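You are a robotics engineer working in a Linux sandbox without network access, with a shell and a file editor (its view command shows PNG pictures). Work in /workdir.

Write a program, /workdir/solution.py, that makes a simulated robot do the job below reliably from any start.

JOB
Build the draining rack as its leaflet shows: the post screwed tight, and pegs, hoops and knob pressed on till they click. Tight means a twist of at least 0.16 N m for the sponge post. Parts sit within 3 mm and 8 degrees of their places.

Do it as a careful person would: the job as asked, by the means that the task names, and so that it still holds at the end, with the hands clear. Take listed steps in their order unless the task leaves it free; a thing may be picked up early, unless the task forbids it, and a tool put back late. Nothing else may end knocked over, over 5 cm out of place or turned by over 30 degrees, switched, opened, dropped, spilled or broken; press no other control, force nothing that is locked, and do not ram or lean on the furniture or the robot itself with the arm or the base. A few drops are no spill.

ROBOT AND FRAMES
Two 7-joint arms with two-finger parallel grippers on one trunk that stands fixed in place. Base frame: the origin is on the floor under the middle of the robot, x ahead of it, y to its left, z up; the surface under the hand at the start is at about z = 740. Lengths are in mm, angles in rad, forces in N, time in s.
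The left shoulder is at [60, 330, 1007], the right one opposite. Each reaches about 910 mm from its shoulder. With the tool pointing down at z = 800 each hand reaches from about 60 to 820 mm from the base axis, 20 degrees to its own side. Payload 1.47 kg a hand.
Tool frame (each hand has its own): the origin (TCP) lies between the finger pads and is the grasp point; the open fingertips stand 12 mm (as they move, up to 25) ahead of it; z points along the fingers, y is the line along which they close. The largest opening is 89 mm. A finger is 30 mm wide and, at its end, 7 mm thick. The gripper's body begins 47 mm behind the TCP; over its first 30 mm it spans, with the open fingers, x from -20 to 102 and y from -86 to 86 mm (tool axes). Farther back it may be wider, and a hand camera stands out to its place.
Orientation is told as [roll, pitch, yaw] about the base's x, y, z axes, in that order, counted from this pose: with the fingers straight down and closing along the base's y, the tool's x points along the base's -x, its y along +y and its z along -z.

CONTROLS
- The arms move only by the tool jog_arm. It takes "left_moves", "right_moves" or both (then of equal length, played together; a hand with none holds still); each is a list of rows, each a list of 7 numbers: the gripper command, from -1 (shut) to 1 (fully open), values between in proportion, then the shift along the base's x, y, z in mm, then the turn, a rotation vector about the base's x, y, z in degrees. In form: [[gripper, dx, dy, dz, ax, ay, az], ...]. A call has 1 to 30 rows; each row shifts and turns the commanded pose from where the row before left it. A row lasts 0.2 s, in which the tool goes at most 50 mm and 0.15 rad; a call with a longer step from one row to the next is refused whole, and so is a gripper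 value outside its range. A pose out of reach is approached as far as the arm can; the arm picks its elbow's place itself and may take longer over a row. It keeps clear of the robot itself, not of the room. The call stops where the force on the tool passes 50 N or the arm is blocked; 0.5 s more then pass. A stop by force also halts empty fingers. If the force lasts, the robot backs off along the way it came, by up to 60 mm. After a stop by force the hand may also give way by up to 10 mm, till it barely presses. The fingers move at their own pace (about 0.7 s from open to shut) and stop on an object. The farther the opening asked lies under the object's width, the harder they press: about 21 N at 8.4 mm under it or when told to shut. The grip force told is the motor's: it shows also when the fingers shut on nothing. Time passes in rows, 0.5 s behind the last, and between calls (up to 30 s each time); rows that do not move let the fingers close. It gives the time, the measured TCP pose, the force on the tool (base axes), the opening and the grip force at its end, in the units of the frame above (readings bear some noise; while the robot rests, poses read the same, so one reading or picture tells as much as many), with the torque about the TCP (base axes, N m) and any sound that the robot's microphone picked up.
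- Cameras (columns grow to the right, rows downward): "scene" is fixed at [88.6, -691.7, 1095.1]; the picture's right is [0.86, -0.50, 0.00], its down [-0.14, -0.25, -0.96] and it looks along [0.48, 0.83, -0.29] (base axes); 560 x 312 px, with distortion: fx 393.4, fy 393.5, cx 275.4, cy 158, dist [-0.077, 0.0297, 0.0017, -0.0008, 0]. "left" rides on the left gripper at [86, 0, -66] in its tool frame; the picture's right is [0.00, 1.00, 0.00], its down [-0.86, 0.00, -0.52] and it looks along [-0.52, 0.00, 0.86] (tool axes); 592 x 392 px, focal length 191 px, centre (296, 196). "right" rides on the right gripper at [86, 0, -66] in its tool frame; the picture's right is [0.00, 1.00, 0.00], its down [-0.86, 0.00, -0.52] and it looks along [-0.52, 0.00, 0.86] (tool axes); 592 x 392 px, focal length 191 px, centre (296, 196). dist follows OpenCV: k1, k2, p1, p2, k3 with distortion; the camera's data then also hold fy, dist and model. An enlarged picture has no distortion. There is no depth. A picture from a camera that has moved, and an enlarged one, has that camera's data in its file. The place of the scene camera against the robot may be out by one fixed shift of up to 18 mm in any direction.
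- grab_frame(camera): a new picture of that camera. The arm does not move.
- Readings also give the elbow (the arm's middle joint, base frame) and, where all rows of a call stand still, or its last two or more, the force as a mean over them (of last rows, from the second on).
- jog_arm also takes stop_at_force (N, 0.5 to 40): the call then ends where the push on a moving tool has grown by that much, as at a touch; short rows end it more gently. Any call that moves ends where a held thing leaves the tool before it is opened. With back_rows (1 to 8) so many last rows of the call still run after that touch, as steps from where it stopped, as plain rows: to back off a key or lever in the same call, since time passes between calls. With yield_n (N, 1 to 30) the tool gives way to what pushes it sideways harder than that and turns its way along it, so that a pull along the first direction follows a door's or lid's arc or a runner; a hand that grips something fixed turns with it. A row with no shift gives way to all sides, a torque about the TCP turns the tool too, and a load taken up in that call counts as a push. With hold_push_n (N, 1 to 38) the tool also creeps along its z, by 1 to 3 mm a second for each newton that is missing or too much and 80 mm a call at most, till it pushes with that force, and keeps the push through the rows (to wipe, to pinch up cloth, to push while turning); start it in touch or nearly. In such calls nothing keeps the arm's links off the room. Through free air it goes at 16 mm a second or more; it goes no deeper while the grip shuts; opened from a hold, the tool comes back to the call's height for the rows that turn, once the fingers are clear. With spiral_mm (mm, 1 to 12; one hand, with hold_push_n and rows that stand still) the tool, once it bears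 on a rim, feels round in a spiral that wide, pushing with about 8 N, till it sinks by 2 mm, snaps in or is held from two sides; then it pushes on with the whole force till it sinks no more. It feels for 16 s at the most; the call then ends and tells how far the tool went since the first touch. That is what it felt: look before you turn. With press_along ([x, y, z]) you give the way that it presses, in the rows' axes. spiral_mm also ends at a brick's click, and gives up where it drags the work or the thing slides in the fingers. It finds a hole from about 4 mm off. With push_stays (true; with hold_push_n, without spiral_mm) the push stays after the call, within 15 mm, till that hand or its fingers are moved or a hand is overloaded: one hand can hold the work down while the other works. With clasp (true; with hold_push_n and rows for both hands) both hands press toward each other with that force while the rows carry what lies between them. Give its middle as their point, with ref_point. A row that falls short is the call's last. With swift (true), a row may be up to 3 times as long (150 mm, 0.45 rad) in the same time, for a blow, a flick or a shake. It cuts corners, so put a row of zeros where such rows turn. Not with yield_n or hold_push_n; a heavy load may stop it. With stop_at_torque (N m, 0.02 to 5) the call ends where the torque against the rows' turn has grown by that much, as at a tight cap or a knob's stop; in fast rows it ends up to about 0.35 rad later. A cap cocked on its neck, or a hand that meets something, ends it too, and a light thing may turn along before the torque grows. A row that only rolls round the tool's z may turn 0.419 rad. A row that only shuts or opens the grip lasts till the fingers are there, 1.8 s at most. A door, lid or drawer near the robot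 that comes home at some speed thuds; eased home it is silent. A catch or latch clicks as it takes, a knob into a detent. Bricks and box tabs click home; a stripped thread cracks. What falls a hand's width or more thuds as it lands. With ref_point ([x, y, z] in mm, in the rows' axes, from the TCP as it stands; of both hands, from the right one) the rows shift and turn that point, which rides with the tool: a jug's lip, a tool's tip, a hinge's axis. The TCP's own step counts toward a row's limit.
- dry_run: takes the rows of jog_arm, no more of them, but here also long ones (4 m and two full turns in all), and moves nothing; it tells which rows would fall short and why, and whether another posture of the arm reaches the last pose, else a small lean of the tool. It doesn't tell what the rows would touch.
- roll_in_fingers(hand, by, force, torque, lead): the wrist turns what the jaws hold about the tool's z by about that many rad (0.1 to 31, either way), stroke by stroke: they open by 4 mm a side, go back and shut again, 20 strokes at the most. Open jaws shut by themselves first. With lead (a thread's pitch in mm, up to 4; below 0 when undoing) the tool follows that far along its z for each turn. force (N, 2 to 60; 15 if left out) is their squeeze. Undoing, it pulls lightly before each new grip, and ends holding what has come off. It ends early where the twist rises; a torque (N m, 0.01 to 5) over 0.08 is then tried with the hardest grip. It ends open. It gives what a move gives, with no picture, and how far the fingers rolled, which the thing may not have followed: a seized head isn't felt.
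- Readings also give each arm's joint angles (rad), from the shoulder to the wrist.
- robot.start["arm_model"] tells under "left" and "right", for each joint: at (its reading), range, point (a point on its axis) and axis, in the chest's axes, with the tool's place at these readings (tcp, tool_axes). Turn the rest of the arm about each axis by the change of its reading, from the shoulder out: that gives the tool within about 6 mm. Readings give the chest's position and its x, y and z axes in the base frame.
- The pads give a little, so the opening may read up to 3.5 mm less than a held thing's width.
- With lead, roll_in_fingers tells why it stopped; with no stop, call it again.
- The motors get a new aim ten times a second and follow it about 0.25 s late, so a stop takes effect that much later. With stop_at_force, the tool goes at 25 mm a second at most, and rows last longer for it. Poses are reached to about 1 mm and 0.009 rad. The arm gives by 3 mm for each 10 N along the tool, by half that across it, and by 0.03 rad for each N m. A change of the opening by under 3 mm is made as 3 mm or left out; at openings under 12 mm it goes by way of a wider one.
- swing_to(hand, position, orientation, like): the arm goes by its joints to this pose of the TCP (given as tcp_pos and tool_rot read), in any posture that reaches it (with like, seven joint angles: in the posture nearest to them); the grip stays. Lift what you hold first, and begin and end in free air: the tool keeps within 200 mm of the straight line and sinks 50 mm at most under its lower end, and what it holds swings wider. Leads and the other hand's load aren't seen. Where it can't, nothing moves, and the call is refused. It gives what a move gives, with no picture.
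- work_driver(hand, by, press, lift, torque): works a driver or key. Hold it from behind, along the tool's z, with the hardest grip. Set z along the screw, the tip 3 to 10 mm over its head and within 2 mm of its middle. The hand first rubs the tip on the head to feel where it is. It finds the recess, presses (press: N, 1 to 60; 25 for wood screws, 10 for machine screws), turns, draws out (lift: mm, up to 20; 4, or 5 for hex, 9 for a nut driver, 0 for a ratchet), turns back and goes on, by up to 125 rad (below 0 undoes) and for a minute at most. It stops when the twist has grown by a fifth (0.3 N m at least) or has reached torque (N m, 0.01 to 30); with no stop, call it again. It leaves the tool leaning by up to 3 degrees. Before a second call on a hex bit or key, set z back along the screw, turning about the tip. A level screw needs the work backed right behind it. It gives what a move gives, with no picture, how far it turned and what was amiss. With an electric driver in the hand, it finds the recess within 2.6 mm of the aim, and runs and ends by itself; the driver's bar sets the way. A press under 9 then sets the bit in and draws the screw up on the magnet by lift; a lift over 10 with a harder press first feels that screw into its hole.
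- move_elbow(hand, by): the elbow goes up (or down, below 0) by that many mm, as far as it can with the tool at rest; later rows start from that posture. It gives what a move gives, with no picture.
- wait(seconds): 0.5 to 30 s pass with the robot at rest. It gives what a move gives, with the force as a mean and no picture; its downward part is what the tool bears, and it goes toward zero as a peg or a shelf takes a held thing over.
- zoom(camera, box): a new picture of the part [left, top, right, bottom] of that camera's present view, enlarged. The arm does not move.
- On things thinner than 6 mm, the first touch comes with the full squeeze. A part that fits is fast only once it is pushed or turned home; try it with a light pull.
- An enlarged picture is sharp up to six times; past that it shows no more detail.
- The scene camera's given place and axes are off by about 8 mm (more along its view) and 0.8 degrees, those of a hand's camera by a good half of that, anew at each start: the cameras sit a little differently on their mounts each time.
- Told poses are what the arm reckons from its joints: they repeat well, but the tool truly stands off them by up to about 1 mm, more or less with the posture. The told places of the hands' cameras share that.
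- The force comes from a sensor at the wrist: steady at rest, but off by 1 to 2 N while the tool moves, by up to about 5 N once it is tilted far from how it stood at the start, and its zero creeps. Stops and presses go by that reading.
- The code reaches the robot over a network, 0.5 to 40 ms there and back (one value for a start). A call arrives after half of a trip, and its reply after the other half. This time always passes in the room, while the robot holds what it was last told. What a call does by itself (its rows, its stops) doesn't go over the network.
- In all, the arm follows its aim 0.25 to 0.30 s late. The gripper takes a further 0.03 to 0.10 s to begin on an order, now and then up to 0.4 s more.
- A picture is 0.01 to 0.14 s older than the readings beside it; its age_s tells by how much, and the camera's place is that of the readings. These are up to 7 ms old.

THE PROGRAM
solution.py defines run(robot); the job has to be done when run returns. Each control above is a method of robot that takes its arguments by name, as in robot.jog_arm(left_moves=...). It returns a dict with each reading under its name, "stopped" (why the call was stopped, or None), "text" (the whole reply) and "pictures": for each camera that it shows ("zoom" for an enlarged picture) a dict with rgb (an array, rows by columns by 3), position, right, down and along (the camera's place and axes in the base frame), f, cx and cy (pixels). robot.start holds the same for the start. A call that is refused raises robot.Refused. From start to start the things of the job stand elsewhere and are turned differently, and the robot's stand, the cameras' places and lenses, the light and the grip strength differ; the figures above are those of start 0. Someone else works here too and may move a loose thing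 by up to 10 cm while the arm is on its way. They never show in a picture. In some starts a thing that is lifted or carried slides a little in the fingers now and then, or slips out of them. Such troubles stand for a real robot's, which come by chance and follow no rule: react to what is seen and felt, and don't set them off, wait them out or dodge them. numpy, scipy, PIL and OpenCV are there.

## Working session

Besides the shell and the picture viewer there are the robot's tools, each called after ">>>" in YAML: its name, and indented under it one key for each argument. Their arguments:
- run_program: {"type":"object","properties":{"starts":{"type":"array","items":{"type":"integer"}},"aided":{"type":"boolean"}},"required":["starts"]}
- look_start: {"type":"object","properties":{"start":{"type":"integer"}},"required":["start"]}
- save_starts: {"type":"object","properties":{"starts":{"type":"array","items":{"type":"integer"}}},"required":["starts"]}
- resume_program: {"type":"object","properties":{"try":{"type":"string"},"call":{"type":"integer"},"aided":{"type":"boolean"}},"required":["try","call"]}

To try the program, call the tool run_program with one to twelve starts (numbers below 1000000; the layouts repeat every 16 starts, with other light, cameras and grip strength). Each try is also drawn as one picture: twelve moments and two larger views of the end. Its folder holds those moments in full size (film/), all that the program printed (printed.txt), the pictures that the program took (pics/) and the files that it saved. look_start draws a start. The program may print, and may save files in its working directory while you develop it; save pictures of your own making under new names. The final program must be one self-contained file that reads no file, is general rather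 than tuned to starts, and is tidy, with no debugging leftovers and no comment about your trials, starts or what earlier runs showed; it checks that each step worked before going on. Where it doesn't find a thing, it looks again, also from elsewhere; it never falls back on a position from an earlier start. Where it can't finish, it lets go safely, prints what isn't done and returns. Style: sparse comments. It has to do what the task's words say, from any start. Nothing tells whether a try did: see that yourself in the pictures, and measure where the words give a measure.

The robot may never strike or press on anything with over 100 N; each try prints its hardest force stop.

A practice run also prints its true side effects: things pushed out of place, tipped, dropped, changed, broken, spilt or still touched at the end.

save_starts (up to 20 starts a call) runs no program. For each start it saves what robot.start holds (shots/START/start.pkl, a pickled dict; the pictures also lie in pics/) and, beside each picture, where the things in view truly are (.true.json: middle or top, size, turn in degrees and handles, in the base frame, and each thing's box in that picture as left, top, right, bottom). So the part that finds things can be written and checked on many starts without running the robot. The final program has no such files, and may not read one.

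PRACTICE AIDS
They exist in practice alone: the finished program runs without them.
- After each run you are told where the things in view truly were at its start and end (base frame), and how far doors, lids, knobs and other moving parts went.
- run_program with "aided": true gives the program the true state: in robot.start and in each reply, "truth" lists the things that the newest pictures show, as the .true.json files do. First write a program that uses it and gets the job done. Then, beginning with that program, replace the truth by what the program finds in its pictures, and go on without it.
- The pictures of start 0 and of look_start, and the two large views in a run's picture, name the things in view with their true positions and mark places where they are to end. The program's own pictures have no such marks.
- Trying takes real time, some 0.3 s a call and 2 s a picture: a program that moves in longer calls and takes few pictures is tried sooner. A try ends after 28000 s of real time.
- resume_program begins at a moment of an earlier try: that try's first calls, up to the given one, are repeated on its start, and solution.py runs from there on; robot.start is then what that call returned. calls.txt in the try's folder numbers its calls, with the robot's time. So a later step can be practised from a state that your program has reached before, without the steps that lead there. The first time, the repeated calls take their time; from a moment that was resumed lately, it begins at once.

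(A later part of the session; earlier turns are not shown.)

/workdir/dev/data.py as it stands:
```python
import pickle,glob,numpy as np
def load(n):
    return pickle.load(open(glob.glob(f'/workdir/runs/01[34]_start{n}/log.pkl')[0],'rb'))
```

```bash
cd /workdir && cat src/e_find.py src/f_terrain.py src/g_plan.py
```

```text
# ---------------------------------------------------------------- finding things

CELL = 4.0


def volume(views, colour, low, high, layers, hidden):
    """For each cell above a patch of table: how much the views show the colour there, and the weight of those that see it."""
    size = tuple(int(n) for n in (np.subtract(high, low)[::-1] // CELL + 1))
    total = np.zeros((layers, size[1], size[0], 2), np.float32)
    for view, mask in zip(views, hidden):
        seen = np.float32(mask == 0)
        image = np.dstack([np.float32(view.shows(colour)) * seen, seen])
        lens = np.array([[view.f, 0, view.centre[0]], [0, view.f, view.centre[1]], [0, 0, 1]]) @ inv(view.pose)[:3]
        for layer in range(layers):
            plane = np.array([[0, CELL, low[0]], [CELL, 0, low[1]], [0, 0, TABLE + (layer + 0.5) * CELL], [0, 0, 1]])
            total[layer] += cv2.warpPerspective(image, lens @ plane, size, flags=cv2.INTER_LINEAR | cv2.WARP_INVERSE_MAP)
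    return total[..., 0] / (total[..., 1] + 0.05), total[..., 1]


def probes(solids):
    """Points inside some solids on the table, and points on the table around them."""
    shares = (0.94, 0.8) if np.ptp(solids[0][:, 0]) > 200 else (0.65, 0.3)
    inside = np.vstack([s.mean(0) + share * (s[::len(s) // 10 * 2 + 1] - s.mean(0)) for s in solids for share in shares])
    print_ = np.zeros((400, 400), np.uint8)
    for solid in solids:
        if solid[:, 2].min() < TABLE + 20:
            cv2.fillConvexPoly(print_, cv2.convexHull(np.int32(solid[:, :2] + 200)), 1)
    around = cv2.findContours(cv2.dilate(print_, disc(9)), cv2.RETR_EXTERNAL, cv2.CHAIN_APPROX_NONE)[0][0][:, 0] - 200
    around = around[::len(around) // 24]
    return inside, np.c_[around, np.full(len(around), TABLE + 5)]


def guesses(kind, tilts, views, hidden, low, high):
    """Poses at which the pictures show this kind's colour and shape, the best first."""
    margin = 170 if kind is BASE else 70
    low, high = np.subtract(low, margin), np.add(high, margin)
    layers = int(max(apply(kind.rest(tilt), np.vstack(kind.solids))[:, 2].max() for tilt in tilts) - TABLE) // int(CELL) + 2
    filled, _ = volume(views, kind.colour, low, high, layers, hidden)
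    edge = int(margin // CELL)
    cells = np.argwhere(filled[:4, edge:-edge, edge:-edge].max(0) > 0.3) + edge
    found = []
    for tilt in tilts if len(cells) else ():
        shapes = probes(placed(kind.rest(tilt), kind.solids))
        poses = turn(Z, kind.turns(tilt, 4 if kind is BASE else 10))
        scores = []
        for pose in poses:
            steps = [np.int32(np.round((apply(pose, points) - (0, 0, TABLE + CELL / 2)) / CELL)) for points in shapes]
            inside, around = (filled[s[:, 2].clip(0), cells[:, :1] + s[:, 0], cells[:, 1:] + s[:, 1]].mean(1) for s in steps)
            scores.append(inside - 0.8 * around)
        best, score = np.argmax(scores, 0), np.max(scores, 0)
        while score.max() > 0.25:
            k = score.argmax()
            found.append((score[k], shift(*(low + cells[k] * CELL)) @ poses[best[k]] @ kind.rest(tilt)))
            score[norm(cells - cells[k], axis=1) * CELL < (100 if kind is BASE else 18)] = 0
    return sorted(found, key=lambda guess: -guess[0])


def on_table(pose, centre):
    return lambda x: shift(*centre[:2]) @ nudge([x[0], x[1], 0, 0, 0, x[2]]) @ shift(*-centre[:2]) @ pose


def refine(part, views, hidden, reaches=(6, 4, 2, 1)):
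    """The part's pose as its outline shows it, and the share of the outline that agrees."""
    place = on_table(part.pose, part.middle)
    round_ = not part.kind.folds and part.pose[2, 2] ** 2 > 0.9
    x, quality = fit([Outline(view, part.kind.solids, part.kind.colour, place, mask) for view, mask in zip(views, hidden)],
                     (6, 6, 1e-6 if round_ else 0.15), reaches)
    return place(x), quality


def screens(views, part, others):
    """For each view, the pixels in which the hand or another part may hide this part's outline."""
    masks = []
    for view in views:
        eye = view.pose[:3, 3]
        front = [o for o in others if o.kind is not BASE and (o.kind.colour == part.kind.colour or norm(o.middle - eye) < norm(part.middle - eye) + 10)]
        masks.append(view.hand() | view.cover([solid for other in front for solid in other.solids], 1 + view.f / 150))
    return masks


def overlap(a, b):
    corners = [np.vstack([s for s in part.solids])[:, :2] for part in (a, b)]
    return cv2.intersectConvexConvex(*(cv2.convexHull(np.float32(c)) for c in corners))[0] > 60


def locate(kind, views, low, high, others, count, tilts, least):
    """Up to count parts of a kind that lie within a patch of table, apart from the other parts."""
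    hidden = [view.hand() for view in views]
    fits = []
    for score, pose in guesses(kind, tilts, views, hidden, low, high):
        part = Part(kind, pose)
        if len(fits) < 2 * count + 4 and not any(overlap(part, other) for other in others):
            part.pose, quality = refine(part, views, screens(views, part, others))
            fits.append((score, quality, part))
    found = []
    for score, quality, part in sorted(fits, key=lambda f: -f[0] - f[1]):
        if score + quality > least and not any(overlap(part, other) for other in others + found):
            found.append(part)
    return found[:count]


def true_turn(part, view, hidden):
    """The part's pose, turned to where its marks lie on edges."""
    def contrast(pose):
        outline = Outline(view, part.kind.marks, None, lambda x: pose, hidden)
        outline.match(None, 0.5)
        return np.sum(np.sqrt(np.maximum(outline.strength, 0))) / (len(outline.strength) + 10)

    return max(part.pose @ turn(Z, wrap(part.kind.turns(0, 2), 360 / part.kind.folds)), key=contrast)


def find_base(views, low, high):
    """The base's pose to within some millimetres; its ring and studs tell which way round it lies."""
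    hidden = [view.hand() for view in views]
    fits = []
    for _, pose in guesses(BASE, (0,), views, hidden, low, high)[:3]:
        for way in (0, 180):
            places, quality = [], 0
            for view, mask in zip(views, hidden):
                place = on_table(pose @ turn(Z, way), pose[:3, 3])
                x, share = fit([Outline(view, [TRAY], "grey", place, mask), Outline(view, STUD_TOPS + RING_TOP, "white", place, mask)],
                               (10, 10, 0.05), (14, 8, 4, 2))
                places.append(x)
                quality += share / len(views)
            fits.append((quality, place(np.median(places, 0))))
    return max(fits, key=lambda f: f[0], default=(0, None))


def find_leaflet(views, base):
    """The leaflet leans behind the base: on its plane the prints in all views fall together."""
    across, up = np.meshgrid(np.arange(-270, 271, 3.0), np.arange(3, 130, 3.0))
    sheet = np.stack([up * np.sin(LEAFLET_LEAN), across, up * np.cos(LEAFLET_LEAN)], -1)
    images = [np.dstack([np.log(view.smooth.mean(2) + 10), np.float32(view.hand() == 0)]) for view in views]

    def agreement(pose):
        prints = []
        for view, image in zip(views, images):
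            pixels = view.project(apply(pose, sheet))
            light, free = np.moveaxis(sample(image, pixels), 2, 0)
            prints.append(np.tanh(10 * (light - cv2.GaussianBlur(light, (0, 0), 2))) * free * view.contains(pixels, 8))
        return (np.sum(prints, 0) ** 2 - np.sum(np.square(prints), 0)).mean(0)

    pose = shift(base[0, 3] + 125, base[1, 3], TABLE)
    for steps in ([shift(x) for x in range(-60, 121, 4)], turn(Z, np.arange(-8, 8.1)), [shift(x) for x in range(-6, 7, 2)]):
        pose = max((pose @ step for step in steps), key=lambda pose: agreement(pose).sum())
    columns = agreement(pose)
    columns = np.convolve(np.minimum(columns, np.median(columns) / 2), np.ones(131), "same")
    return pose @ shift(y=np.mean(across[0, columns > 0.985 * columns.max()]))


def calibrate(arm, views, base):
    """Finds how the camera sits on this hand, from the fingers and the base. Gives the base's pose as this arm sees it."""
    def seen_from(view, pose):
        return lambda x: view.pose @ inv(nudge(x[:6])) @ inv(view.pose) @ pose(x)

    def tray(x):
        return shift(*x[6:9]) @ base @ turn(Z, x[9])

    for reaches in ((12, 8, 5), (4, 3, 2, 1)):
        outlines = []
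        for view in views:
            root = view.cover(placed(view.tool, [box((-20, 20), (-90, 90), (-60, fingertip(view.opening) - 33))]))
            outlines += [Outline(view, finger_solids(view.opening), "black", seen_from(view, lambda x, tool=view.tool: tool), root, 0.2),
                         Outline(view, STUD_TOPS + RING_TOP, "white", seen_from(view, tray), None, 0.25)]
            if reaches[0] > 10:
                outlines.append(Outline(view, [TRAY], "grey", seen_from(view, tray), None, 1))
        x, _ = fit(outlines, [5] * 3 + [0.012] * 3 + [8, 8, 0.5, 2], reaches)
        base, arm.mount = tray(x), arm.mount @ nudge(x[:6])
    return base


def table_colour(views):
    spots = np.array([(x, y, TABLE) for x in range(450, 760, 10) for y in range(-300, 300, 10)])
    colours = np.vstack([sample(view.smooth, pixels[view.contains(pixels)])[:, 0] for view in views for pixels in [view.project(spots)]])
    order = np.argsort(colours.sum(1))
    return np.median(colours[order[int(0.55 * len(order)):int(0.9 * len(order))]], 0)


# ---------------------------------------------------------------- what is in the way

MAP_LOW, MAP_HIGH, MAP_STEP = np.array([200.0, -760.0]), np.array([1000.0, 760.0]), 2.0
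MARGINS = (2, 5, 9, 15, 22)


def clutter_map(views, parts, front):
    """Heights of the things that are no part of the job: the space that no view shows to be empty."""
    solids = [solid for part in parts for solid in part.solids]
    filled, weight = volume(views, "thing", MAP_LOW, MAP_HIGH, 32, [view.hand() | view.cover(solids, 3) for view in views])
    full = np.uint8((filled > 0.8) & (weight > 1.5))
    layer, heights = cv2.morphologyEx(full[:5].min(0), cv2.MORPH_OPEN, np.ones((4, 4), np.uint8)), np.zeros_like(full[0])
    for level, cells in enumerate(full):
        layer = cv2.morphologyEx(cells, cv2.MORPH_OPEN, np.ones((3, 3), np.uint8)) & cv2.dilate(layer, disc(1))
        heights[layer > 0] = (level + 1) * CELL
    heights = cv2.resize(heights, None, fx=CELL / MAP_STEP, fy=CELL / MAP_STEP, interpolation=cv2.INTER_NEAREST)
    heights[:max(0, int((front - MAP_LOW[0]) / MAP_STEP))] = 0
    return heights * (Terrain(0 * heights, parts).grown[15] == 0)


def skin(solids, spacing):
    """Points spread over the faces of some solids."""
    points = []
    for solid in solids:
        for corners in solid[ConvexHull(solid).simplices]:
            count = int(norm(corners - corners[[1, 2, 0]], axis=1).max() / spacing * 1.5) + 1
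            i, j = np.triu_indices(count + 1)
            points.append(np.c_[i, j - i, count - j] @ corners / count)
    points = np.vstack(points)
    points = points[np.argsort(-norm(points - points.mean(0), axis=1))]
    return points[np.unique(np.round(points / spacing), axis=0, return_index=True)[1]]


@lru_cache(None)
def hand_skin(*openings):
    """Points on the fingers and on the rest of the hand, at these openings."""
    return (skin([s for opening in openings for s in finger_solids(opening)], 4),
            skin(gripper_solids(max(openings))[4:] + WRIST, 11))


class Terrain:
    """A map of heights above the table."""

    def __init__(self, clutter, parts):
        solids = [solid for part in parts for solid in part.solids]
        solids += [solid for part in parts if part.kind is BASE for solid in placed(part.pose, STUD_TOPS + RING_TOP)]
        top = np.zeros_like(clutter)
        for solid in sorted(solids, key=lambda s: s[:, 2].max()):
            corners = np.int32(np.round((solid[:, :2] - MAP_LOW)[:, ::-1] / MAP_STEP * 8))
            cv2.fillConvexPoly(top, cv2.convexHull(corners), int(np.clip(round(solid[:, 2].max() - TABLE), 0, 255)), shift=3)
        self.top = np.maximum(top, clutter)
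        self.grown = {margin: cv2.dilate(self.top, disc(margin / MAP_STEP)) for margin in MARGINS}
        self.grown["wrist"] = cv2.dilate(self.grown[22], np.ones((43, 43), np.uint8))

    def depth(self, points, margin):
        """How far the deepest point lies under the top of whatever is within the margin of it."""
        cells = np.int32((points[..., :2] - MAP_LOW) / MAP_STEP + 0.5).clip(0, np.array(self.top.shape) - 1)
        return (self.grown[margin][cells[..., 0], cells[..., 1]] + (TABLE - points[..., 2])).max(-1)

    def crowding(self, arm, poses, openings):
        """A cost for each tool pose that grows as the room around the hand shrinks; infinite if it would touch."""
        fingers, body = (apply(poses, points) for points in hand_skin(*openings))
        cost = np.where(self.depth(arm.wrist(poses)[:, None], "wrist") < -52, 0, np.inf)
        for near, wide, price in zip(MARGINS, MARGINS[1:], (np.inf, 2.0, 0.6, 0.25)):
            cost += np.where((self.depth(fingers, near) > -0.5) | (self.depth(body, wide) > -near - 2), price, 0)
        return cost

    def free_spots(self, area, near, count):
        """Places within the hull of some points that have room around them, the roomiest and nearest first."""
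        inside = cv2.fillConvexPoly(np.zeros_like(self.top), cv2.convexHull(np.int32((area - MAP_LOW)[:, ::-1] / MAP_STEP)), 1)
        room = cv2.distanceTransform(np.uint8(self.top == 0) & cv2.dilate(inside, disc(20)), cv2.DIST_L2, 3) * MAP_STEP
        places = np.moveaxis(np.indices(room.shape), 0, -1) * MAP_STEP + MAP_LOW
        score = np.minimum(room, 80) - 0.05 * norm(places - near, axis=2)
        spots = []
        for _ in range(count):
            spots.append(places[np.unravel_index(score.argmax(), score.shape)])
            score[norm(places - spots[-1], axis=2) < 90] = -np.inf
        return spots
# ---------------------------------------------------------------- ways to hold and to move a part

PAD = 15.5


@dataclass(eq=False)
class Grip:
    pose: np.ndarray        # of the tool, in the part's frame
    centre: np.ndarray      # between the pads: x along them, y across them, z along the part
    width: float
    price: float
    fits: bool              # whether the part can be fitted in this grip
    skew: float = 0.0       # degrees by which the shutting fingers have to swing the part round

    @property
    def gap(self):
        return self.width + 14 + 0.5 * abs(self.skew)

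    def on(self, poses):
        return about((poses @ self.centre)[..., :3, 3], self.skew) @ poses @ self.pose


def make_grip(lean, corner, out, height, width, heading=0, side=1, price=0.0, fits=True):
    """The tool leans by lean from the part's axis; the pads' upper (1) or lower (-1) corner is at this height and this far out from it."""
    pose = (turn(Z, heading) @ shift(out, 0, height) @ turn(Y, -lean) @ frame(np.diag([side, -side, -1]), 0)
            @ shift(-side * corner * PAD, 0, -fingertip(width)))
    centre = turn(Z, heading) @ shift(z=height - corner * 5)
    return Grip(pose, centre, width, price + 0.008 * min(lean, 45) + 0.15 * (side < 0), fits)


def from_above(height, width, headings=(0,), leans=(0, 15, 30, 45), **more):
    return [make_grip(lean, -1, -PAD * (1 - 0.85 * lean / 45) * np.cos(np.radians(lean)), height, width, heading, side, **more)
            for lean in leans for side in ((1, -1) if lean else (1,)) for heading in headings]


def from_aside(middle, bite, width, leans, headings=(0,), **more):
    """Grips on a lying part: the pads meet it about a middle height and reach down past its axis by bite."""
    grips = []
    for lean in leans:
        corner = 1 if lean <= 90 else -1
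        slope = np.tan(np.radians(min(lean, 180 - lean, 89)))
        height = middle + corner * min(PAD, bite * (slope - 1 / slope) / 2)
        grips += [make_grip(lean, corner, bite, height, width, heading, side, **more) for heading in headings for side in (1, -1)]
    return grips


def hoop_grips():
    """On the bar and a little way into one bend, so that the hoop can't swing; a lying hoop is taken by a leg."""
    grips = [make_grip(lean, -1, 0.32 * lean - 25.5, 66 - 0.3 * lean, 5.7, 90, side) for lean in (0, 15, 30, 45) for side in (1, -1)]
    grips.append(make_grip(0, -1, -5.5, 66, 5.7, 90))
    for grip in grips:
        grip.centre = turn(Z, 90) @ shift(z=75)
    for grip in from_aside(48, 4, 5.7, (45, 60), fits=False):
        grips += [Grip(shift(y=y) @ grip.pose, shift(y=y) @ grip.centre, 5.7, grip.price, False) for y in (-35, 35)]
    return grips


def skewed(grips):
    return [replace(grip, skew=skew, price=grip.price + abs(skew) / 20, fits=False) for grip in grips for skew in (-45, -22, 22, 45)]


GRIPS = {
    PEG: from_aside(45, 7, 13.4, (45, 55, 65, 75)) + from_aside(45, 7, 13.4, (30, 90, 110, 135, 150), fits=False)
    + skewed(from_aside(42, 7, 13.4, (55, 70, 120, 135))) + from_above(38, 13.6),
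    TIP: from_above(3, 18.5) + from_aside(11, 7, 18.5, (60, 75)) + from_aside(9, 7, 18.5, (90, 120), fits=False)
    + [make_grip(135, -1, 7, 0, 18.5, fits=False), make_grip(45, 1, 7, 20, 18.5, fits=False)],
    HOOP: hoop_grips(),
    POST: from_above(54, 12.7, leans=(0,)) + from_above(54, 12.7, leans=(15, 30), fits=False)
    + from_aside(40, 9, 17.7, (30, 45, 55, 65, 75, 90, 110, 135, 150), fits=False) + skewed(from_aside(40, 9, 17.7, (45, 65, 120, 140))),
    DISH: from_above(3, 60) + from_aside(7, 8, 60, (45, 90, 135), fits=False),
    HANGER: from_above(2.5, 46.8, range(0, 60, 15), (0, 15, 30)) + from_aside(5, 8, 46.8, (45, 90, 135), fits=False),
    KNOB: from_above(8, 21, leans=(0, 15, 30)) + from_aside(10, 8, 21, (90,), fits=False) + [make_grip(45, 1, 8, 20, 21, fits=False)],
    BEAKER: from_above(55, 58) + from_aside(60, 10, 58, (45, 60)) + from_aside(45, 10, 58, (90, 120), fits=False),
    DIVIDER: from_above(81, 15.5, range(0, 90, 15), (0, 15, 30)) + from_aside(88, 5, 15.5, (30, 45, 90), fits=False),
}
FOOT_GRIPS = from_above(6.5, 30, leans=(32, 40))
FINGERTIPS = np.array([turn(Y, -lean) @ frame(DOWN, 0) @ shift(z=-fingertip(0)) for lean in (0, 15, -15)])


def alike(kind, pose):
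    """The poses in which a part of this kind looks as it does in the given one."""
    count = kind.folds or 24
    return pose @ turn(Z, np.arange(count) * 360 / count)


class Planner:
    def __init__(self, arms):
        self.arms, self.failed = arms, []

    def costs(self, arm, poses, openings, terrain):
        """What it costs to bring an open hand to each of these tool poses."""
        cost = np.full(len(poses), np.inf)
        lean = angle_between(poses[:, :3, 2], -Z)
        able = np.flatnonzero((lean < 77) & (abs(poses[:, 2, 1]) < 0.15) & (norm(arm.wrist(poses) - arm.pivots[0], axis=1) < STRETCH + 10))
        if len(able):
            cost[able] = terrain.crowding(arm, poses[able], openings) + (lean[able] / 70) ** 4
        for other, pose in self.failed:
            cost += 2 * (other is arm) * (norm((poses - pose)[:, :3, 3], axis=1) < 40) * (norm(turn_between(pose, poses), axis=1) < 0.3)
        return cost

    def best(self, tools, openings, terrain, *stages):
        """The arm and the tool pose, out of some, for which all stages of a motion come cheapest."""
        tools = tools.reshape(-1, 4, 4)
        cost = [sum(self.costs(arm, stage @ tools, openings, terrain) + arm.strain(stage @ tools) for stage in stages)
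                + angle_between(tools[:, :3, 2], -Z) / 20 for arm in self.arms]
        if not np.isfinite(cost).any():
            raise Trouble("there is no room for the hand")
        side, index = np.unravel_index(np.argmin(cost), np.shape(cost))
        return self.arms[side], tools[index]

    def options(self, kind, poses, terrain, ways):
        """For each of a part's poses and each way (arm, grip) to hold it: the least cost, and the tool's pose for it."""
        variants = np.array([alike(kind, pose) for pose in poses])
        tools = np.array([np.concatenate([grip.on(variants[:1]), variants[1:] @ grip.pose]) for _, grip in ways])
        cost = np.array([self.costs(arm, tool.reshape(-1, 4, 4), (grip.width, grip.gap), terrain).reshape(tool.shape[:2])
                         for (arm, grip), tool in zip(ways, tools)])
        for arm in self.arms:
            chosen = np.isfinite(cost) & np.array([other is arm for other, _ in ways])[:, None, None]
            if chosen.any():
                cost[chosen] += arm.strain(tools[chosen])
        best = cost.argmin(2)[..., None, None, None]
        return cost.min(2).T, np.swapaxes(np.take_along_axis(tools, best, 2)[:, :, 0], 0, 1)

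    def plan(self, part, terrain, busy, seat=None, rests=()):
        """The first move on the cheapest way to a part's seat, by way of rests on the table if need be; without a seat, to a rest."""
        ways = [(arm, grip) for arm in self.arms for grip in GRIPS[part.kind] if len(rests) or grip.fits]
        cost, tools = self.options(part.kind, [part.pose, *rests] + [seat] * (seat is not None), terrain, ways)
        togo = np.zeros(len(cost) - 1)
        if seat is not None:
            cost[-1, [not grip.fits for _, grip in ways]] = togo[:-1] = np.inf
        legs = cost[:, None] + cost[None, 1:] + [2 + grip.price + 0.3 * (arm is not busy) for arm, grip in ways]
        leg = legs.min(2)
        for _ in range(3):
            togo = np.minimum(togo, (leg[1:] + togo).min(1))
        stop = np.argmin(leg[0] + togo)
        way = legs[0, stop].argmin()
        return Move(leg[0, stop] + togo[stop], part, *ways[way], tools[0, way], tools[stop + 1, way], stop == len(rests))


@dataclass(eq=False)
class Move:
    cost: float
    part: Part
    arm: Arm
    grip: Grip
    pick: np.ndarray
    place: np.ndarray
    final: bool
```

```bash
cd /workdir && cat dev/hooks.py dev/only.py dev/env.py dev/mont.py; ls runs | tail -20; ls runs/015_start16 | head -30; df -h . | tail -1
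```

```text
# ---- dev hooks
import pickle as _pk, time as _time, traceback as _tb, sys as _sys
np.set_printoptions(precision=1, suppress=True, linewidth=200)
_log = open('log.txt', 'w'); _n = [0]; _J = [None]; _print = print; _pics = [0]
def L(*a):
    _print(f"[{_n[0]} {_J[0].arms[0].readings['t']:.0f}]", *a, file=_log, flush=True)
def print(*a):
    L('PRINT', *a); _print(f"[{_n[0]}]", *[str(x)[:170] for x in a])
def _wrap(cls, name, before=None, after=None):
    f = getattr(cls, name)
    def g(self, *a, **k):
        if before: before(self, *a, **k)
        r = f(self, *a, **k)
        if after: after(self, r, *a, **k)
        return r
    setattr(cls, name, g)
def _state(j):
    return dict(base=j.base, leaflet=j.leaflet and j.leaflet.pose, loose=[(p.kind.name, p.pose) for p in j.loose], fitted=[STEPS.index(s) for s in j.fitted],
                hold=j.hold, area=j.area, bounds=getattr(j, 'bounds', None), busy=j.busy and j.busy.side,
                move=j.move and (j.move.part.kind.name, GRIPS[j.move.part.kind].index(j.move.grip)), call=_n[0],
                arms={a.side: dict(stand=a.stand, mount=a.mount, drift=a.drift, white=a.white, asked=a.asked) for a in j.arms},
                readings={k: v for k, v in j.arms[0].readings.items() if k not in ('pictures', 'text')})
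def _called(arm, r, name, **k):
    _n[0] += 1
    if 'pictures' in r and name in ('zoom', 'grab_frame'):
        p = dict(list(r['pictures'].values())[0]); p['rgb'] = cv2.imencode('.png', p['rgb'])[1]
        f = _sys._getframe(); st = []
        while f: st.append(f.f_code.co_name); f = f.f_back
        with open('views.pkl', 'ab') as o: _pk.dump(dict(pic=p, side=arm.side, state=_state(_J[0]), stack=[s for s in st if s not in ('g', '_called', 'call', 'look')], truth=r.get('truth')), o)
    else:
        s = arm.side; opts = {a: b for a, b in k.items() if not a.endswith('moves')}
        if opts or r.get('stopped') or r.get('heard'):
            L('   ', name, s[0], len(k.get(s + '_moves', ())), opts, arm.pose[:3, 3], 'F', arm.read('contact_force'), 'w', arm.opening, (r.get('stopped') or '')[:150].replace('the force on the tool changed by as much as was asked', 'TOUCH').split('; the commanded')[0], r.get('heard') or '')
_wrap(Arm, 'call', after=_called)
_wrap(Arm, 'twist', after=lambda a, r, p: L('    twist %.3f' % r, 'roll %.2f' % a.roll))
_wrap(Arm, 'grip', after=lambda a, r, w: L('    grip', w, a.opening, a.read('finger_force'), a.pose[:3, 3], a.read('contact_force')))
_wrap(Job, '__init__', after=lambda j, r, robot: _J.__setitem__(0, j))
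def _move(j, m, seat):
    g = m.grip
    L('MOVE', m.part.kind.name, m.part.middle, m.arm.side, 'lean %.0f%s skew %d' % (angle_between(g.pose[:3, 2], -Z), '+' if g.pose[2, 0] > -.01 else '-', g.skew), 'cost %.1f' % m.cost, 'final' if m.final else m.place[:3, 3])
_wrap(Job, 'choose', after=_move)
def _step(j, seat):
    L('STEP', STEPS.index(seat), seat.kind.name)
    with open('states.pkl', 'ab') as o: _pk.dump(dict(_state(j), clutter=cv2.imencode('.png', j.clutter)[1], model={a.side: (a.zero, a.limits, a.pivots, a.axes, a.tool, a.lens['f']) for a in j.arms}), o)
_wrap(Job, 'do', before=_step)
for _name in ('survey', 'search', 'find_rack', 'put_down', 'insert', 'click', 'press', 'screw', 'tighten', 'recover', 'draw_near'):
    _wrap(Job, _name, before=lambda j, *a, _name=_name, **k: L(' ' + _name))
_wrap(Job, 'take_stock', after=lambda j, r, *a: L('stock', [(p.kind.name.split()[-1], *p.middle[:2].round().astype(int).tolist()) for p in j.loose]))
_wrap(Job, 'sits', after=lambda j, r, arm, seat: r or print('NOT SITTING', seat.kind.name))
_fit = fit
def fit(outlines, spread, reaches=(4, 2, 1)):
    x, q = _fit(outlines, spread, reaches); f = _sys._getframe(1); who = f.f_code.co_name
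    if who == 'refine': who = f.f_back.f_code.co_name
    if who.startswith(('sight', 'sits')): L('  ', who, 'q %.2f' % q, 'n', sum(len(o.points) for o in outlines), np.where(np.array(spread) < .3, np.degrees(x), x))
    return x, q
_run = run
def run(robot):
    t0 = _time.time()
    try: dev_run(robot) if 'dev_run' in globals() else _run(robot)
    except Exception: _print(_tb.format_exc()[-900:]); L(_tb.format_exc())
    _print('wall %.0f sim %.0f' % (_time.time() - t0, _J[0].arms[0].readings['t']))
def dev_run(robot):
    job = Job(robot); job.get_bearings()
    x, y = job.base[:2, 3]
    which = [0, 1, 4, 5, 8, 9] if abs(y - 5) < 12 else [12, 13, 14, 15] if abs(y + 22) < 12 else [16, 17, 8, 9] if abs(y + 115) < 12 else [12, 13, 14, 15]
    for i in which: job.do(STEPS[i])
    job.park()
import glob,sys,types,pickle,time
sys.path.insert(0,'/workdir/dev')
for _f in sorted(glob.glob('/workdir/src/[a-z]_*.py')): exec(compile(open(_f).read(),_f,'exec'))
from mont import mont
from data import load
np.set_printoptions(precision=2,suppress=True,linewidth=190)
class FakeArm:
    def __init__(s,side): s.side=side; s.mount=s.stand=s.jaws=np.eye(4); s.white=None
def views_of(n):
    d=load(n); arms={s:FakeArm(s) for s in('left','right')}; V=[]
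    for e in d['log']:
        if e['tag']=='scene': continue
        a=arms[e['side']]; a.told=e['tool']; a.opening=e['opening']; v=View(a,e['pic']); v.tag=e['tag']; V.append(v)
    return d,arms,V
def draw(view,outs,xs,S=1,crop=None):
    im=cv2.resize(view.rgb[...,::-1],None,fx=S,fy=S,interpolation=cv2.INTER_CUBIC); allp=[]
    for o,x in zip(outs,xs):
        if o.view is not view: continue
        o.match(x,1); ok=o.agrees(x); px=(view.pixels(apply(o.to_camera(x),o.points))+.5)*S-.5; allp+=list(px)
        for (u,v),k in zip(px,ok):
            if 0<=u<im.shape[1]-1 and 0<=v<im.shape[0]-1: im[int(round(v)),int(round(u))]=(255,255,0) if k else (255,0,255)
    if crop and allp:
        a=np.maximum(np.min(allp,0)-crop,0).astype(int); b=(np.max(allp,0)+crop).astype(int); im=im[a[1]:b[1],a[0]:b[0]]
    return im
import sys, cv2, numpy as np, glob
def mont(files,cols,out,scale=1.0,rot=False):
    ims=[]
    for f in files:
        im=cv2.imread(f) if isinstance(f,str) else f
        if rot: im=cv2.rotate(im,cv2.ROTATE_180)
        im=cv2.resize(im,None,fx=scale,fy=scale,interpolation=cv2.INTER_AREA if scale<1 else cv2.INTER_CUBIC)
        if isinstance(f,str): cv2.putText(im,f.split('/')[-1][:-4],(3,14),0,0.5,(255,255,255),1)
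        ims.append(im)
    H=max(i.shape[0] for i in ims); W=max(i.shape[1] for i in ims)
    ims=[cv2.copyMakeBorder(i,0,H-i.shape[0],0,W-i.shape[1],0) for i in ims]
    while len(ims)%cols: ims.append(ims[0]*0)
    cv2.imwrite(out,np.vstack([np.hstack(ims[i:i+cols]) for i in range(0,len(ims),cols)]))
if __name__=='__main__':
    run=glob.glob(f'/workdir/runs/{sys.argv[1]}*')[0]; cols=int(sys.argv[2]); sc=float(sys.argv[3])
    fs=[]
    for a in sys.argv[4:]:
        lo,_,hi=a.partition('-')
        for i in range(int(lo),int(hi or lo)+1): fs+=sorted(glob.glob(f'{run}/pics/{i:03d}_*.png'))
    mont(fs,cols,'/tmp/m.png',abs(sc),sc<0)
013_start16
013_start17
013_start18
013_start19
014_start20
014_start21
014_start22
014_start23
014_start24
014_start25
014_start26
014_start27
014_start28
014_start29
014_start30
014_start31
015_start16
015_start17
015_start18
015_start19
calls.txt
film
film.png
log.txt
pics
printed.txt
solution.py
states.pkl
views.pkl
/dev/vda        252G  2.4G   79G   3% /
```

```bash
cd /workdir && cut -c1-210 runs/015_start19/log.txt | head -120; echo ......; cut -c1-210 runs/015_start16/log.txt | head -40
```

```text
[0 0]  survey
[19 19] stock [('beaker', 422, -236), ('divider', 796, -396), ('hoop', 662, 83), ('hoop', 692, 248), ('hoop', 598, 137), ('hoop', 691, 194), ('peg', 579, 215), ('peg', 389, -99), ('peg', 369, -19), ('peg', 425,
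[19 19] STEP 12 sponge post
[19 19]  draw_near
[19 19] MOVE sponge post [ 502.8 -346.3  756.1] right lean 65+ skew 0 cost 6.3 [ 560.5 -322.1  784.1]
[21 36]    sight_part q 0.70 n 231 [ 3.6 -2.3 -3. ]
[23 39]     jog_arm r 5 {'stop_at_force': 7} [ 512.5 -350.3  771.3] F [0.4 0.2 0.2] w 31.4  
[24 40]     grip 0 17.8 28.0 [ 512.6 -350.1  771.7] [ 0.5  0.  -0.1]
[24 40]  put_down
[26 45]    sight_load q 0.54 n 97 [-0.5  0.2  0.3 -0.2 -0.3 -0. ]
[27 47]     jog_arm r 1 {'stop_at_force': 7} [ 561.2 -322.7  795.6] F [ 0.4  0.3 -0.4] w 17.8  
[28 49]     jog_arm r 9 {'stop_at_force': 3} [ 561.2 -322.3  785.7] F [ 0.8 -0.1  1.1] w 17.8 stopped in row 8 (right hand): TOUCH 
[29 50]     grip 31.7 31.8 0.0 [ 561.2 -322.2  785.7] [ 0.4 -0.2  0.4]
[30 52]  draw_near
[30 52] MOVE sponge post [ 578. -312.  794.] right lean 0+ skew 0 cost 2.2 final
[32 55]    sight_part q 0.70 n 157 [-0.8 -0.8 -0. ]
[34 59]     jog_arm r 5 {'stop_at_force': 7} [ 577.  -312.1  818.3] F [0.1 0.4 0.2] w 26.6  
[35 60]     grip 0 12.9 28.2 [ 577.  -312.2  818.3] [0.3 0.1 0.1]
[35 60]  insert
[38 66]     jog_arm r 1 {'stop_at_force': 7} [ 690.  -180.4  851.2] F [ 0.3  0.2 -0.6] w 12.9  
[39 66]    sight_load q 0.68 n 107 [ 0.   0.1  0.  -0.3  0.   0. ]
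[39 66]    sight_rack q 0.92 n 312 [-0.6  1.7 -1.   0. ]
[42 70]     jog_arm r 10 {'stop_at_force': 5} [ 691.8 -180.8  835.3] F [-0.2 -0.2  0.5] w 12.9 stopped in row 9 (right hand): TOUCH 
[42 70]  screw
[43 71]     wait r 0 {'seconds': 0.5} [ 691.7 -180.8  835.3] F [ 0.2 -0.3  0.2] w 12.9  
[43 71]     twist 0.000 roll 2.56
[44 75]     jog_arm r 14 {'hold_push_n': 5} [ 691.5 -180.3  833.6] F [-0.8  0.3  3.5] w 12.9  
[45 76]     grip 30 29.6 0.1 [ 691.4 -180.2  833.5] [0.1 0.4 0. ]
[47 81]     grip 0 12.9 27.6 [ 691.8 -180.6  831.3] [0.3 1.7 2. ]
[48 82]     wait r 0 {'seconds': 0.5} [ 691.8 -180.6  831.3] F [0.2 2.1 1.8] w 12.9  
[48 82]     twist 0.000 roll 2.60
[49 85]     jog_arm r 14 {'hold_push_n': 5} [ 691.4 -180.1  829.8] F [-1.6  1.1  4. ] w 12.9  
[50 87]     grip 30 30.0 0.0 [ 691.3 -180.1  829.6] [ 0.  -0.2  0. ]
[52 91]     grip 0 17.8 28.4 [ 692.1 -180.4  827.8] [0.1 1.2 1. ]
[53 92]     wait r 0 {'seconds': 0.5} [ 692.1 -180.5  827.8] F [0.3 1.9 1.3] w 17.8  
[53 92]     twist -0.010 roll 2.58
[54 96]     jog_arm r 14 {'hold_push_n': 5} [ 692.  -179.9  828.4] F [1.  1.4 2.6] w 12.9  
[55 97]     wait r 0 {'seconds': 0.5} [ 692.  -179.9  828.4] F [1.  2.  3.1] w 12.9  
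[55 97]     twist 0.010 roll -2.58
[56 98]     grip 30 30.0 0.1 [ 691.7 -181.   826.2] [0.2 0.2 0. ]
[58 102]     grip 0 18.1 28.3 [ 691.7 -180.8  825.7] [0.  1.8 0.2]
[59 103]     wait r 0 {'seconds': 0.5} [ 691.7 -180.8  825.7] F [-0.3  2.3  0. ] w 18.1  
[59 103]     twist 0.030 roll 2.59
[60 107]     jog_arm r 14 {'hold_push_n': 5} [ 691.8 -181.3  823.9] F [-2.8 -0.2  3.7] w 18.1  
[61 108]     wait r 0 {'seconds': 0.5} [ 691.8 -181.3  823.9] F [-3.2 -0.1  4.2] w 18.1  
[61 108]     twist 0.000 roll -2.59
[62 109]     grip 30 29.6 0.0 [ 691.8 -181.4  823.9] [0.3 0.  0. ]
[64 113]     grip 0 18.1 27.9 [ 691.6 -181.2  821. ] [0.3 0.3 0. ]
[65 114]     wait r 0 {'seconds': 0.5} [ 691.6 -181.2  821. ] F [0.4 0.2 0.3] w 18.1  
[65 114]     twist 0.020 roll 2.59
[66 118]     jog_arm r 14 {'hold_push_n': 5} [ 691.7 -181.1  817.9] F [-2.7 -0.9  3. ] w 18.1  
[67 119]     wait r 0 {'seconds': 0.5} [ 691.7 -181.2  817.9] F [-1.5 -0.4  3.2] w 18.1  
[67 119]     twist 0.110 roll -2.59
[68 120]     grip 28.1 28.1 0.1 [ 692.  -181.   817.9] [-1.6 -0.7  3.4]
[69 121]  tighten
[73 131]    sight_rack q 0.95 n 182 [ 1.7 -0.7 -0.4  0.1]
[75 138]     jog_arm l 3 {'stop_at_force': 7} [ 684.  -181.   784.7] F [ 0.2  0.5 -0.6] w 43.7  
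[76 139]     wait l 0 {'seconds': 0.5} [ 684.1 -180.9  784.7] F [ 0.2  0.5 -0.6] w 43.7  
[76 139]     twist -0.044 roll 1.21
[77 140]     grip 0 29.6 28.3 [ 684.2 -180.6  784.8] [ 0.2  1.2 -0.4]
[79 142]     wait l 0 {'seconds': 0.5} [ 684.4 -180.4  784.7] F [ 0.2  0.3 -0.6] w 29.6  
[79 142]     twist 0.178 roll 1.17
[81 144]     wait l 0 {'seconds': 0.5} [ 684.7 -180.1  784.7] F [ 0.7 -0.4 -0.7] w 29.6  
[81 144]     twist 0.362 roll 1.12
[82 145]     grip 44 43.7 0.1 [ 684.6 -180.1  784.6] [ 0.2  0.4 -0.6]
[85 147]    sight_rack q 0.93 n 176 [-0.1  0.2 -0.4  0. ]
[85 147]    sits q 0.90 n 83 [0.1 0.1 0. ]
[85 147] STEP 13 sponge dish
[85 147] MOVE sponge dish [ 388.  -364.8  747.5] right lean 15+ skew 0 cost 2.8 final
[88 154]    sight_part q 0.95 n 194 [ 2.9  1.7 -0. ]
[90 156]     jog_arm r 5 {'stop_at_force': 7} [ 390.1 -361.8  766.2] F [0.6 0.1 0. ] w 73.6  
[91 158]     grip 0 59.6 27.6 [ 390.1 -361.8  766.4] [0.5 0.2 0.1]
[91 158]  insert
[93 161]     jog_arm r 1 {'stop_at_force': 7} [ 689.8 -182.8  894.3] F [ 0.3  0.3 -0.4] w 59.6  
[94 161]    sight_load q 0.97 n 145 [ 0.4  0.  -0.8  0.  -0.7  0. ]
[94 161]    sight_rack q 0.67 n 133 [-3.  -0.9  0.3 -0.1]
[97 168]     jog_arm r 30 {'stop_at_force': 5} [ 689.4 -180.5  851.6] F [ 1.2 -2.  -1.2] w 59.6 stopped in row 21 (right hand): TOUCH 
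[98 177]     jog_arm r 10 {'hold_push_n': 8, 'spiral_mm': 4, 'press_along': [0, 0, -1]} [ 686.3 -182.2  828. ] F [-1.8 -1.3  0.9] w 59.6 stopped in row 10 (right hand): it sank and bears again, or is held from 
[99 178]     grip 74.0 73.6 0.1 [ 687.7 -181.8  828.6] [ 0.  -0.1  0. ]
[102 180]    sight_rack q 0.80 n 483 [ 2.2 -1.4  1.  -0.6]
[102 180]    sits q 0.00 n 0 [0. 0. 0.]
[102 180] PRINT NOT SITTING sponge dish
[102 180] STEP 14 brush hanger
[102 180] MOVE brush hanger [475.9 -48.8 747.1] right lean 15+ skew 0 cost 2.2 final
[104 182]    sight_part q 0.73 n 152 [-1.3  0.8  0.5]
[104 182]    sight_part q 0.73 n 152 [-0.   0.   0.3]
[104 182] MOVE brush hanger [474.6 -47.9 747.1] right lean 15+ skew 0 cost 2.2 final
[106 183]    sight_part q 0.73 n 152 [ 0.2 -0.4  0.3]
[106 183]    sight_part q 0.74 n 152 [-0.  -0.   0.2]
[108 186]     jog_arm r 5 {'stop_at_force': 7} [473.4 -48.3 768.2] F [0.  0.3 0. ] w 60.3  
[109 187]     grip 0 46.6 27.4 [473.6 -49.  768.5] [ 0.2  0.3 -0.1]
[109 187]  insert
[111 190]     jog_arm r 1 {'stop_at_force': 7} [ 686.5 -182.6  897. ] F [ 0.2  0.2 -0.2] w 46.6  
[112 190]    sight_load q 0.75 n 109 [-0.   0.  -0.5  0.  -0.9  0. ]
[112 190]    sight_rack q 0.76 n 283 [ 0.2 -0.1  0.3  0. ]
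[115 195]     jog_arm r 14 {'stop_at_force': 5} [ 687.2 -182.8  872.7] F [ 1.1 -0.9  0.9] w 46.6 stopped in row 13 (right hand): TOUCH 
[116 196]     grip 60.8 60.7 0.1 [ 687.  -182.6  872.4] [ 0.2  0.2 -0.1]
[119 198]    sight_rack q 0.74 n 531 [ 0.3  0.4 -0.1 -0. ]
[119 198]    sits q 0.87 n 152 [-0.3 -0.1  1.4]
[119 198] STEP 15 knob
[119 198] MOVE knob [522.  142.2 750. ] left lean 30+ skew 0 cost 3.7 final
[122 204]    sight_part q 0.92 n 69 [ 0.1 -0.6  0. ]
[124 208]     jog_arm l 5 {'stop_at_force': 7} [516.6 141.2 777.2] F [ 0.  -0.1 -0.4] w 34.8  
[125 208]     grip 0 20.7 27.7 [516.5 141.1 777.1] [-0.1 -0.1 -0.3]
[125 208]  insert
[127 214]     jog_arm l 1 {'stop_at_force': 7} [ 684.1 -178.8  906.1] F [ 0.2  0.4 -0.5] w 20.7  
[128 214]    sight_load q 0.65 n 45 [ 0.4 -0.  -0.2 -0.   1.   0. ]
[128 214]    sight_rack q 0.75 n 178 [ 1.4  0.5 -0.6  0.1]
[131 217]     jog_arm l 9 {'stop_at_force': 5} [ 684.6 -180.   899. ] F [-0.1  0.6 -0.7] w 20.7 stopped in row 4 (left hand): TOUCH 
[132 224]     jog_arm l 10 {'hold_push_n': 8, 'spiral_mm': 4, 'press_along': [0, 0, -1]} [ 682.2 -179.2  891. ] F [-0.2  0.5 -0.1] w 20.7 stopped in row 10 (left hand): it sank and bears again, or is held from 
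[134 226]     jog_arm l 1 {'stop_at_force': 7} [ 684.2 -180.2  906.1] F [ 0.1  0.3 -0.7] w 20.7  
[135 226]    sight_load q 0.56 n 44 [-0.2  0.  -0.1 -0.   1.1  0. ]
[135 226]    sight_rack q 0.74 n 148 [-0.6 -1.6 -0.  -0.3]
[138 229]     jog_arm l 9 {'stop_at_force': 5} [ 682.7 -179.6  899.3] F [-0.4  1.  -0.9] w 20.7 stopped in row 4 (left hand): TOUCH 
[139 246]     jog_arm l 10 {'hold_push_n': 8, 'spiral_mm': 4, 'press_along': [0, 0, -1]} [ 684.8 -176.6  891.8] F [-7.   5.1  8.4] w 20.7  
[141 248]     jog_arm l 1 {'stop_at_force': 7} [ 684.  -178.4  908.4] F [ 0.3  0.6 -0.8] w 20.7  
[142 248]    sight_load q 0.49 n 45 [ 0.   0.  -0.1 -0.   0.6 -0. ]
[142 248]    sight_rack q 0.92 n 136 [-1.5 -0.3 -0.1  1.1]
[145 252]     jog_arm l 9 {'stop_at_force': 5} [ 683.6 -176.8  894.4] F [ 1.3 -0.5 -0.7] w 20.7 stopped in row 4 (left hand): TOUCH 
[146 266]     jog_arm l 10 {'hold_push_n': 8, 'spiral_mm': 4, 'press_along': [0, 0, -1]} [ 674.3 -176.5  890.6] F [-1.8 -1.8  8.9] w 20.7  
......
[0 0]  survey
[19 20] stock [('beaker', 660, -232), ('divider', 514, -249), ('hoop', 552, 277), ('hoop', 632, 200), ('hoop', 674, 258), ('hoop', 674, 321), ('peg', 412, 287), ('peg', 422, 72), ('peg', 426, 366), ('peg', 838,
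[19 20] STEP 0 cup peg
[19 20] MOVE cup peg [412.2 287.4 754.4] right lean 65+ skew 0 cost 3.7 final
[21 36]    sight_part q 0.90 n 168 [0.5 0.4 0.2]
[23 39]     jog_arm r 5 {'stop_at_force': 7} [403.3 285.1 770.5] F [ 0.2  0.1 -0.1] w 27.6  
[24 40]     grip 0 14.0 27.7 [403.3 285.1 770.4] [ 0.2 -0.1 -0.2]
[24 40]  insert
[26 46]     jog_arm r 1 {'stop_at_force': 7} [676.1 114.5 825.3] F [ 0.1 -0.2 -0.3] w 0.0 stopped in row 1 (right hand): the held thing left the tool 
[26 46] PRINT cup peg: the cup peg has slipped out of the fingers
[26 46]  recover
[26 46]  search
[32 53] MOVE cup peg [709.1 125.2 781. ] right lean 30+ skew 0 cost 2.3 final
[34 55]    sight_part q 0.25 n 75 [-0.8  2.3 -0. ]
[34 55]  search
[40 60] MOVE cup peg [708.4 125.5 781. ] right lean 30+ skew 0 cost 2.3 final
[42 62]    sight_part q 0.28 n 75 [-0.4  2.4  0. ]
[42 62]  search
[48 68] MOVE cup peg [708.9 126.1 781. ] right lean 30+ skew 0 cost 2.3 final
[50 71]    sight_part q 0.32 n 75 [-1.   2.1  0. ]
[50 71]  search
[56 76] MOVE cup peg [708.8 125.5 781. ] right lean 30+ skew 0 cost 2.3 final
[58 78]    sight_part q 0.29 n 75 [-0.8  3.  -0. ]
[58 78]  search
[64 83] MOVE cup peg [708.7 126.1 781. ] right lean 30+ skew 0 cost 2.3 final
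[66 85]    sight_part q 0.25 n 75 [ 0.8 -0.3 -0. ]
[66 85]  search
[72 90] MOVE cup peg [708.3 125.6 781. ] right lean 30+ skew 0 cost 2.3 final
[74 92]    sight_part q 0.29 n 75 [ 1.5  3.4 -0. ]
[74 92]  search
[80 98] MOVE cup peg [708.2 125.2 781. ] right lean 30+ skew 0 cost 2.3 final
[82 100]    sight_part q 0.32 n 75 [-0.4  2.8  0. ]
[82 100]  search
[88 105] MOVE cup peg [708.1 127.3 781. ] right lean 30+ skew 0 cost 2.3 final
[90 107]    sight_part q 0.28 n 75 [-0.2  0.7 -0. ]
[90 107]  search
[96 111] MOVE cup peg [709.2 125.4 781. ] right lean 30+ skew 0 cost 2.3 final
[98 113]    sight_part q 0.34 n 75 [-0.3  0.7 -0. ]
[98 113]  search
[104 118] MOVE cup peg [708.6 125.8 781. ] right lean 30+ skew 0 cost 2.3 final
```

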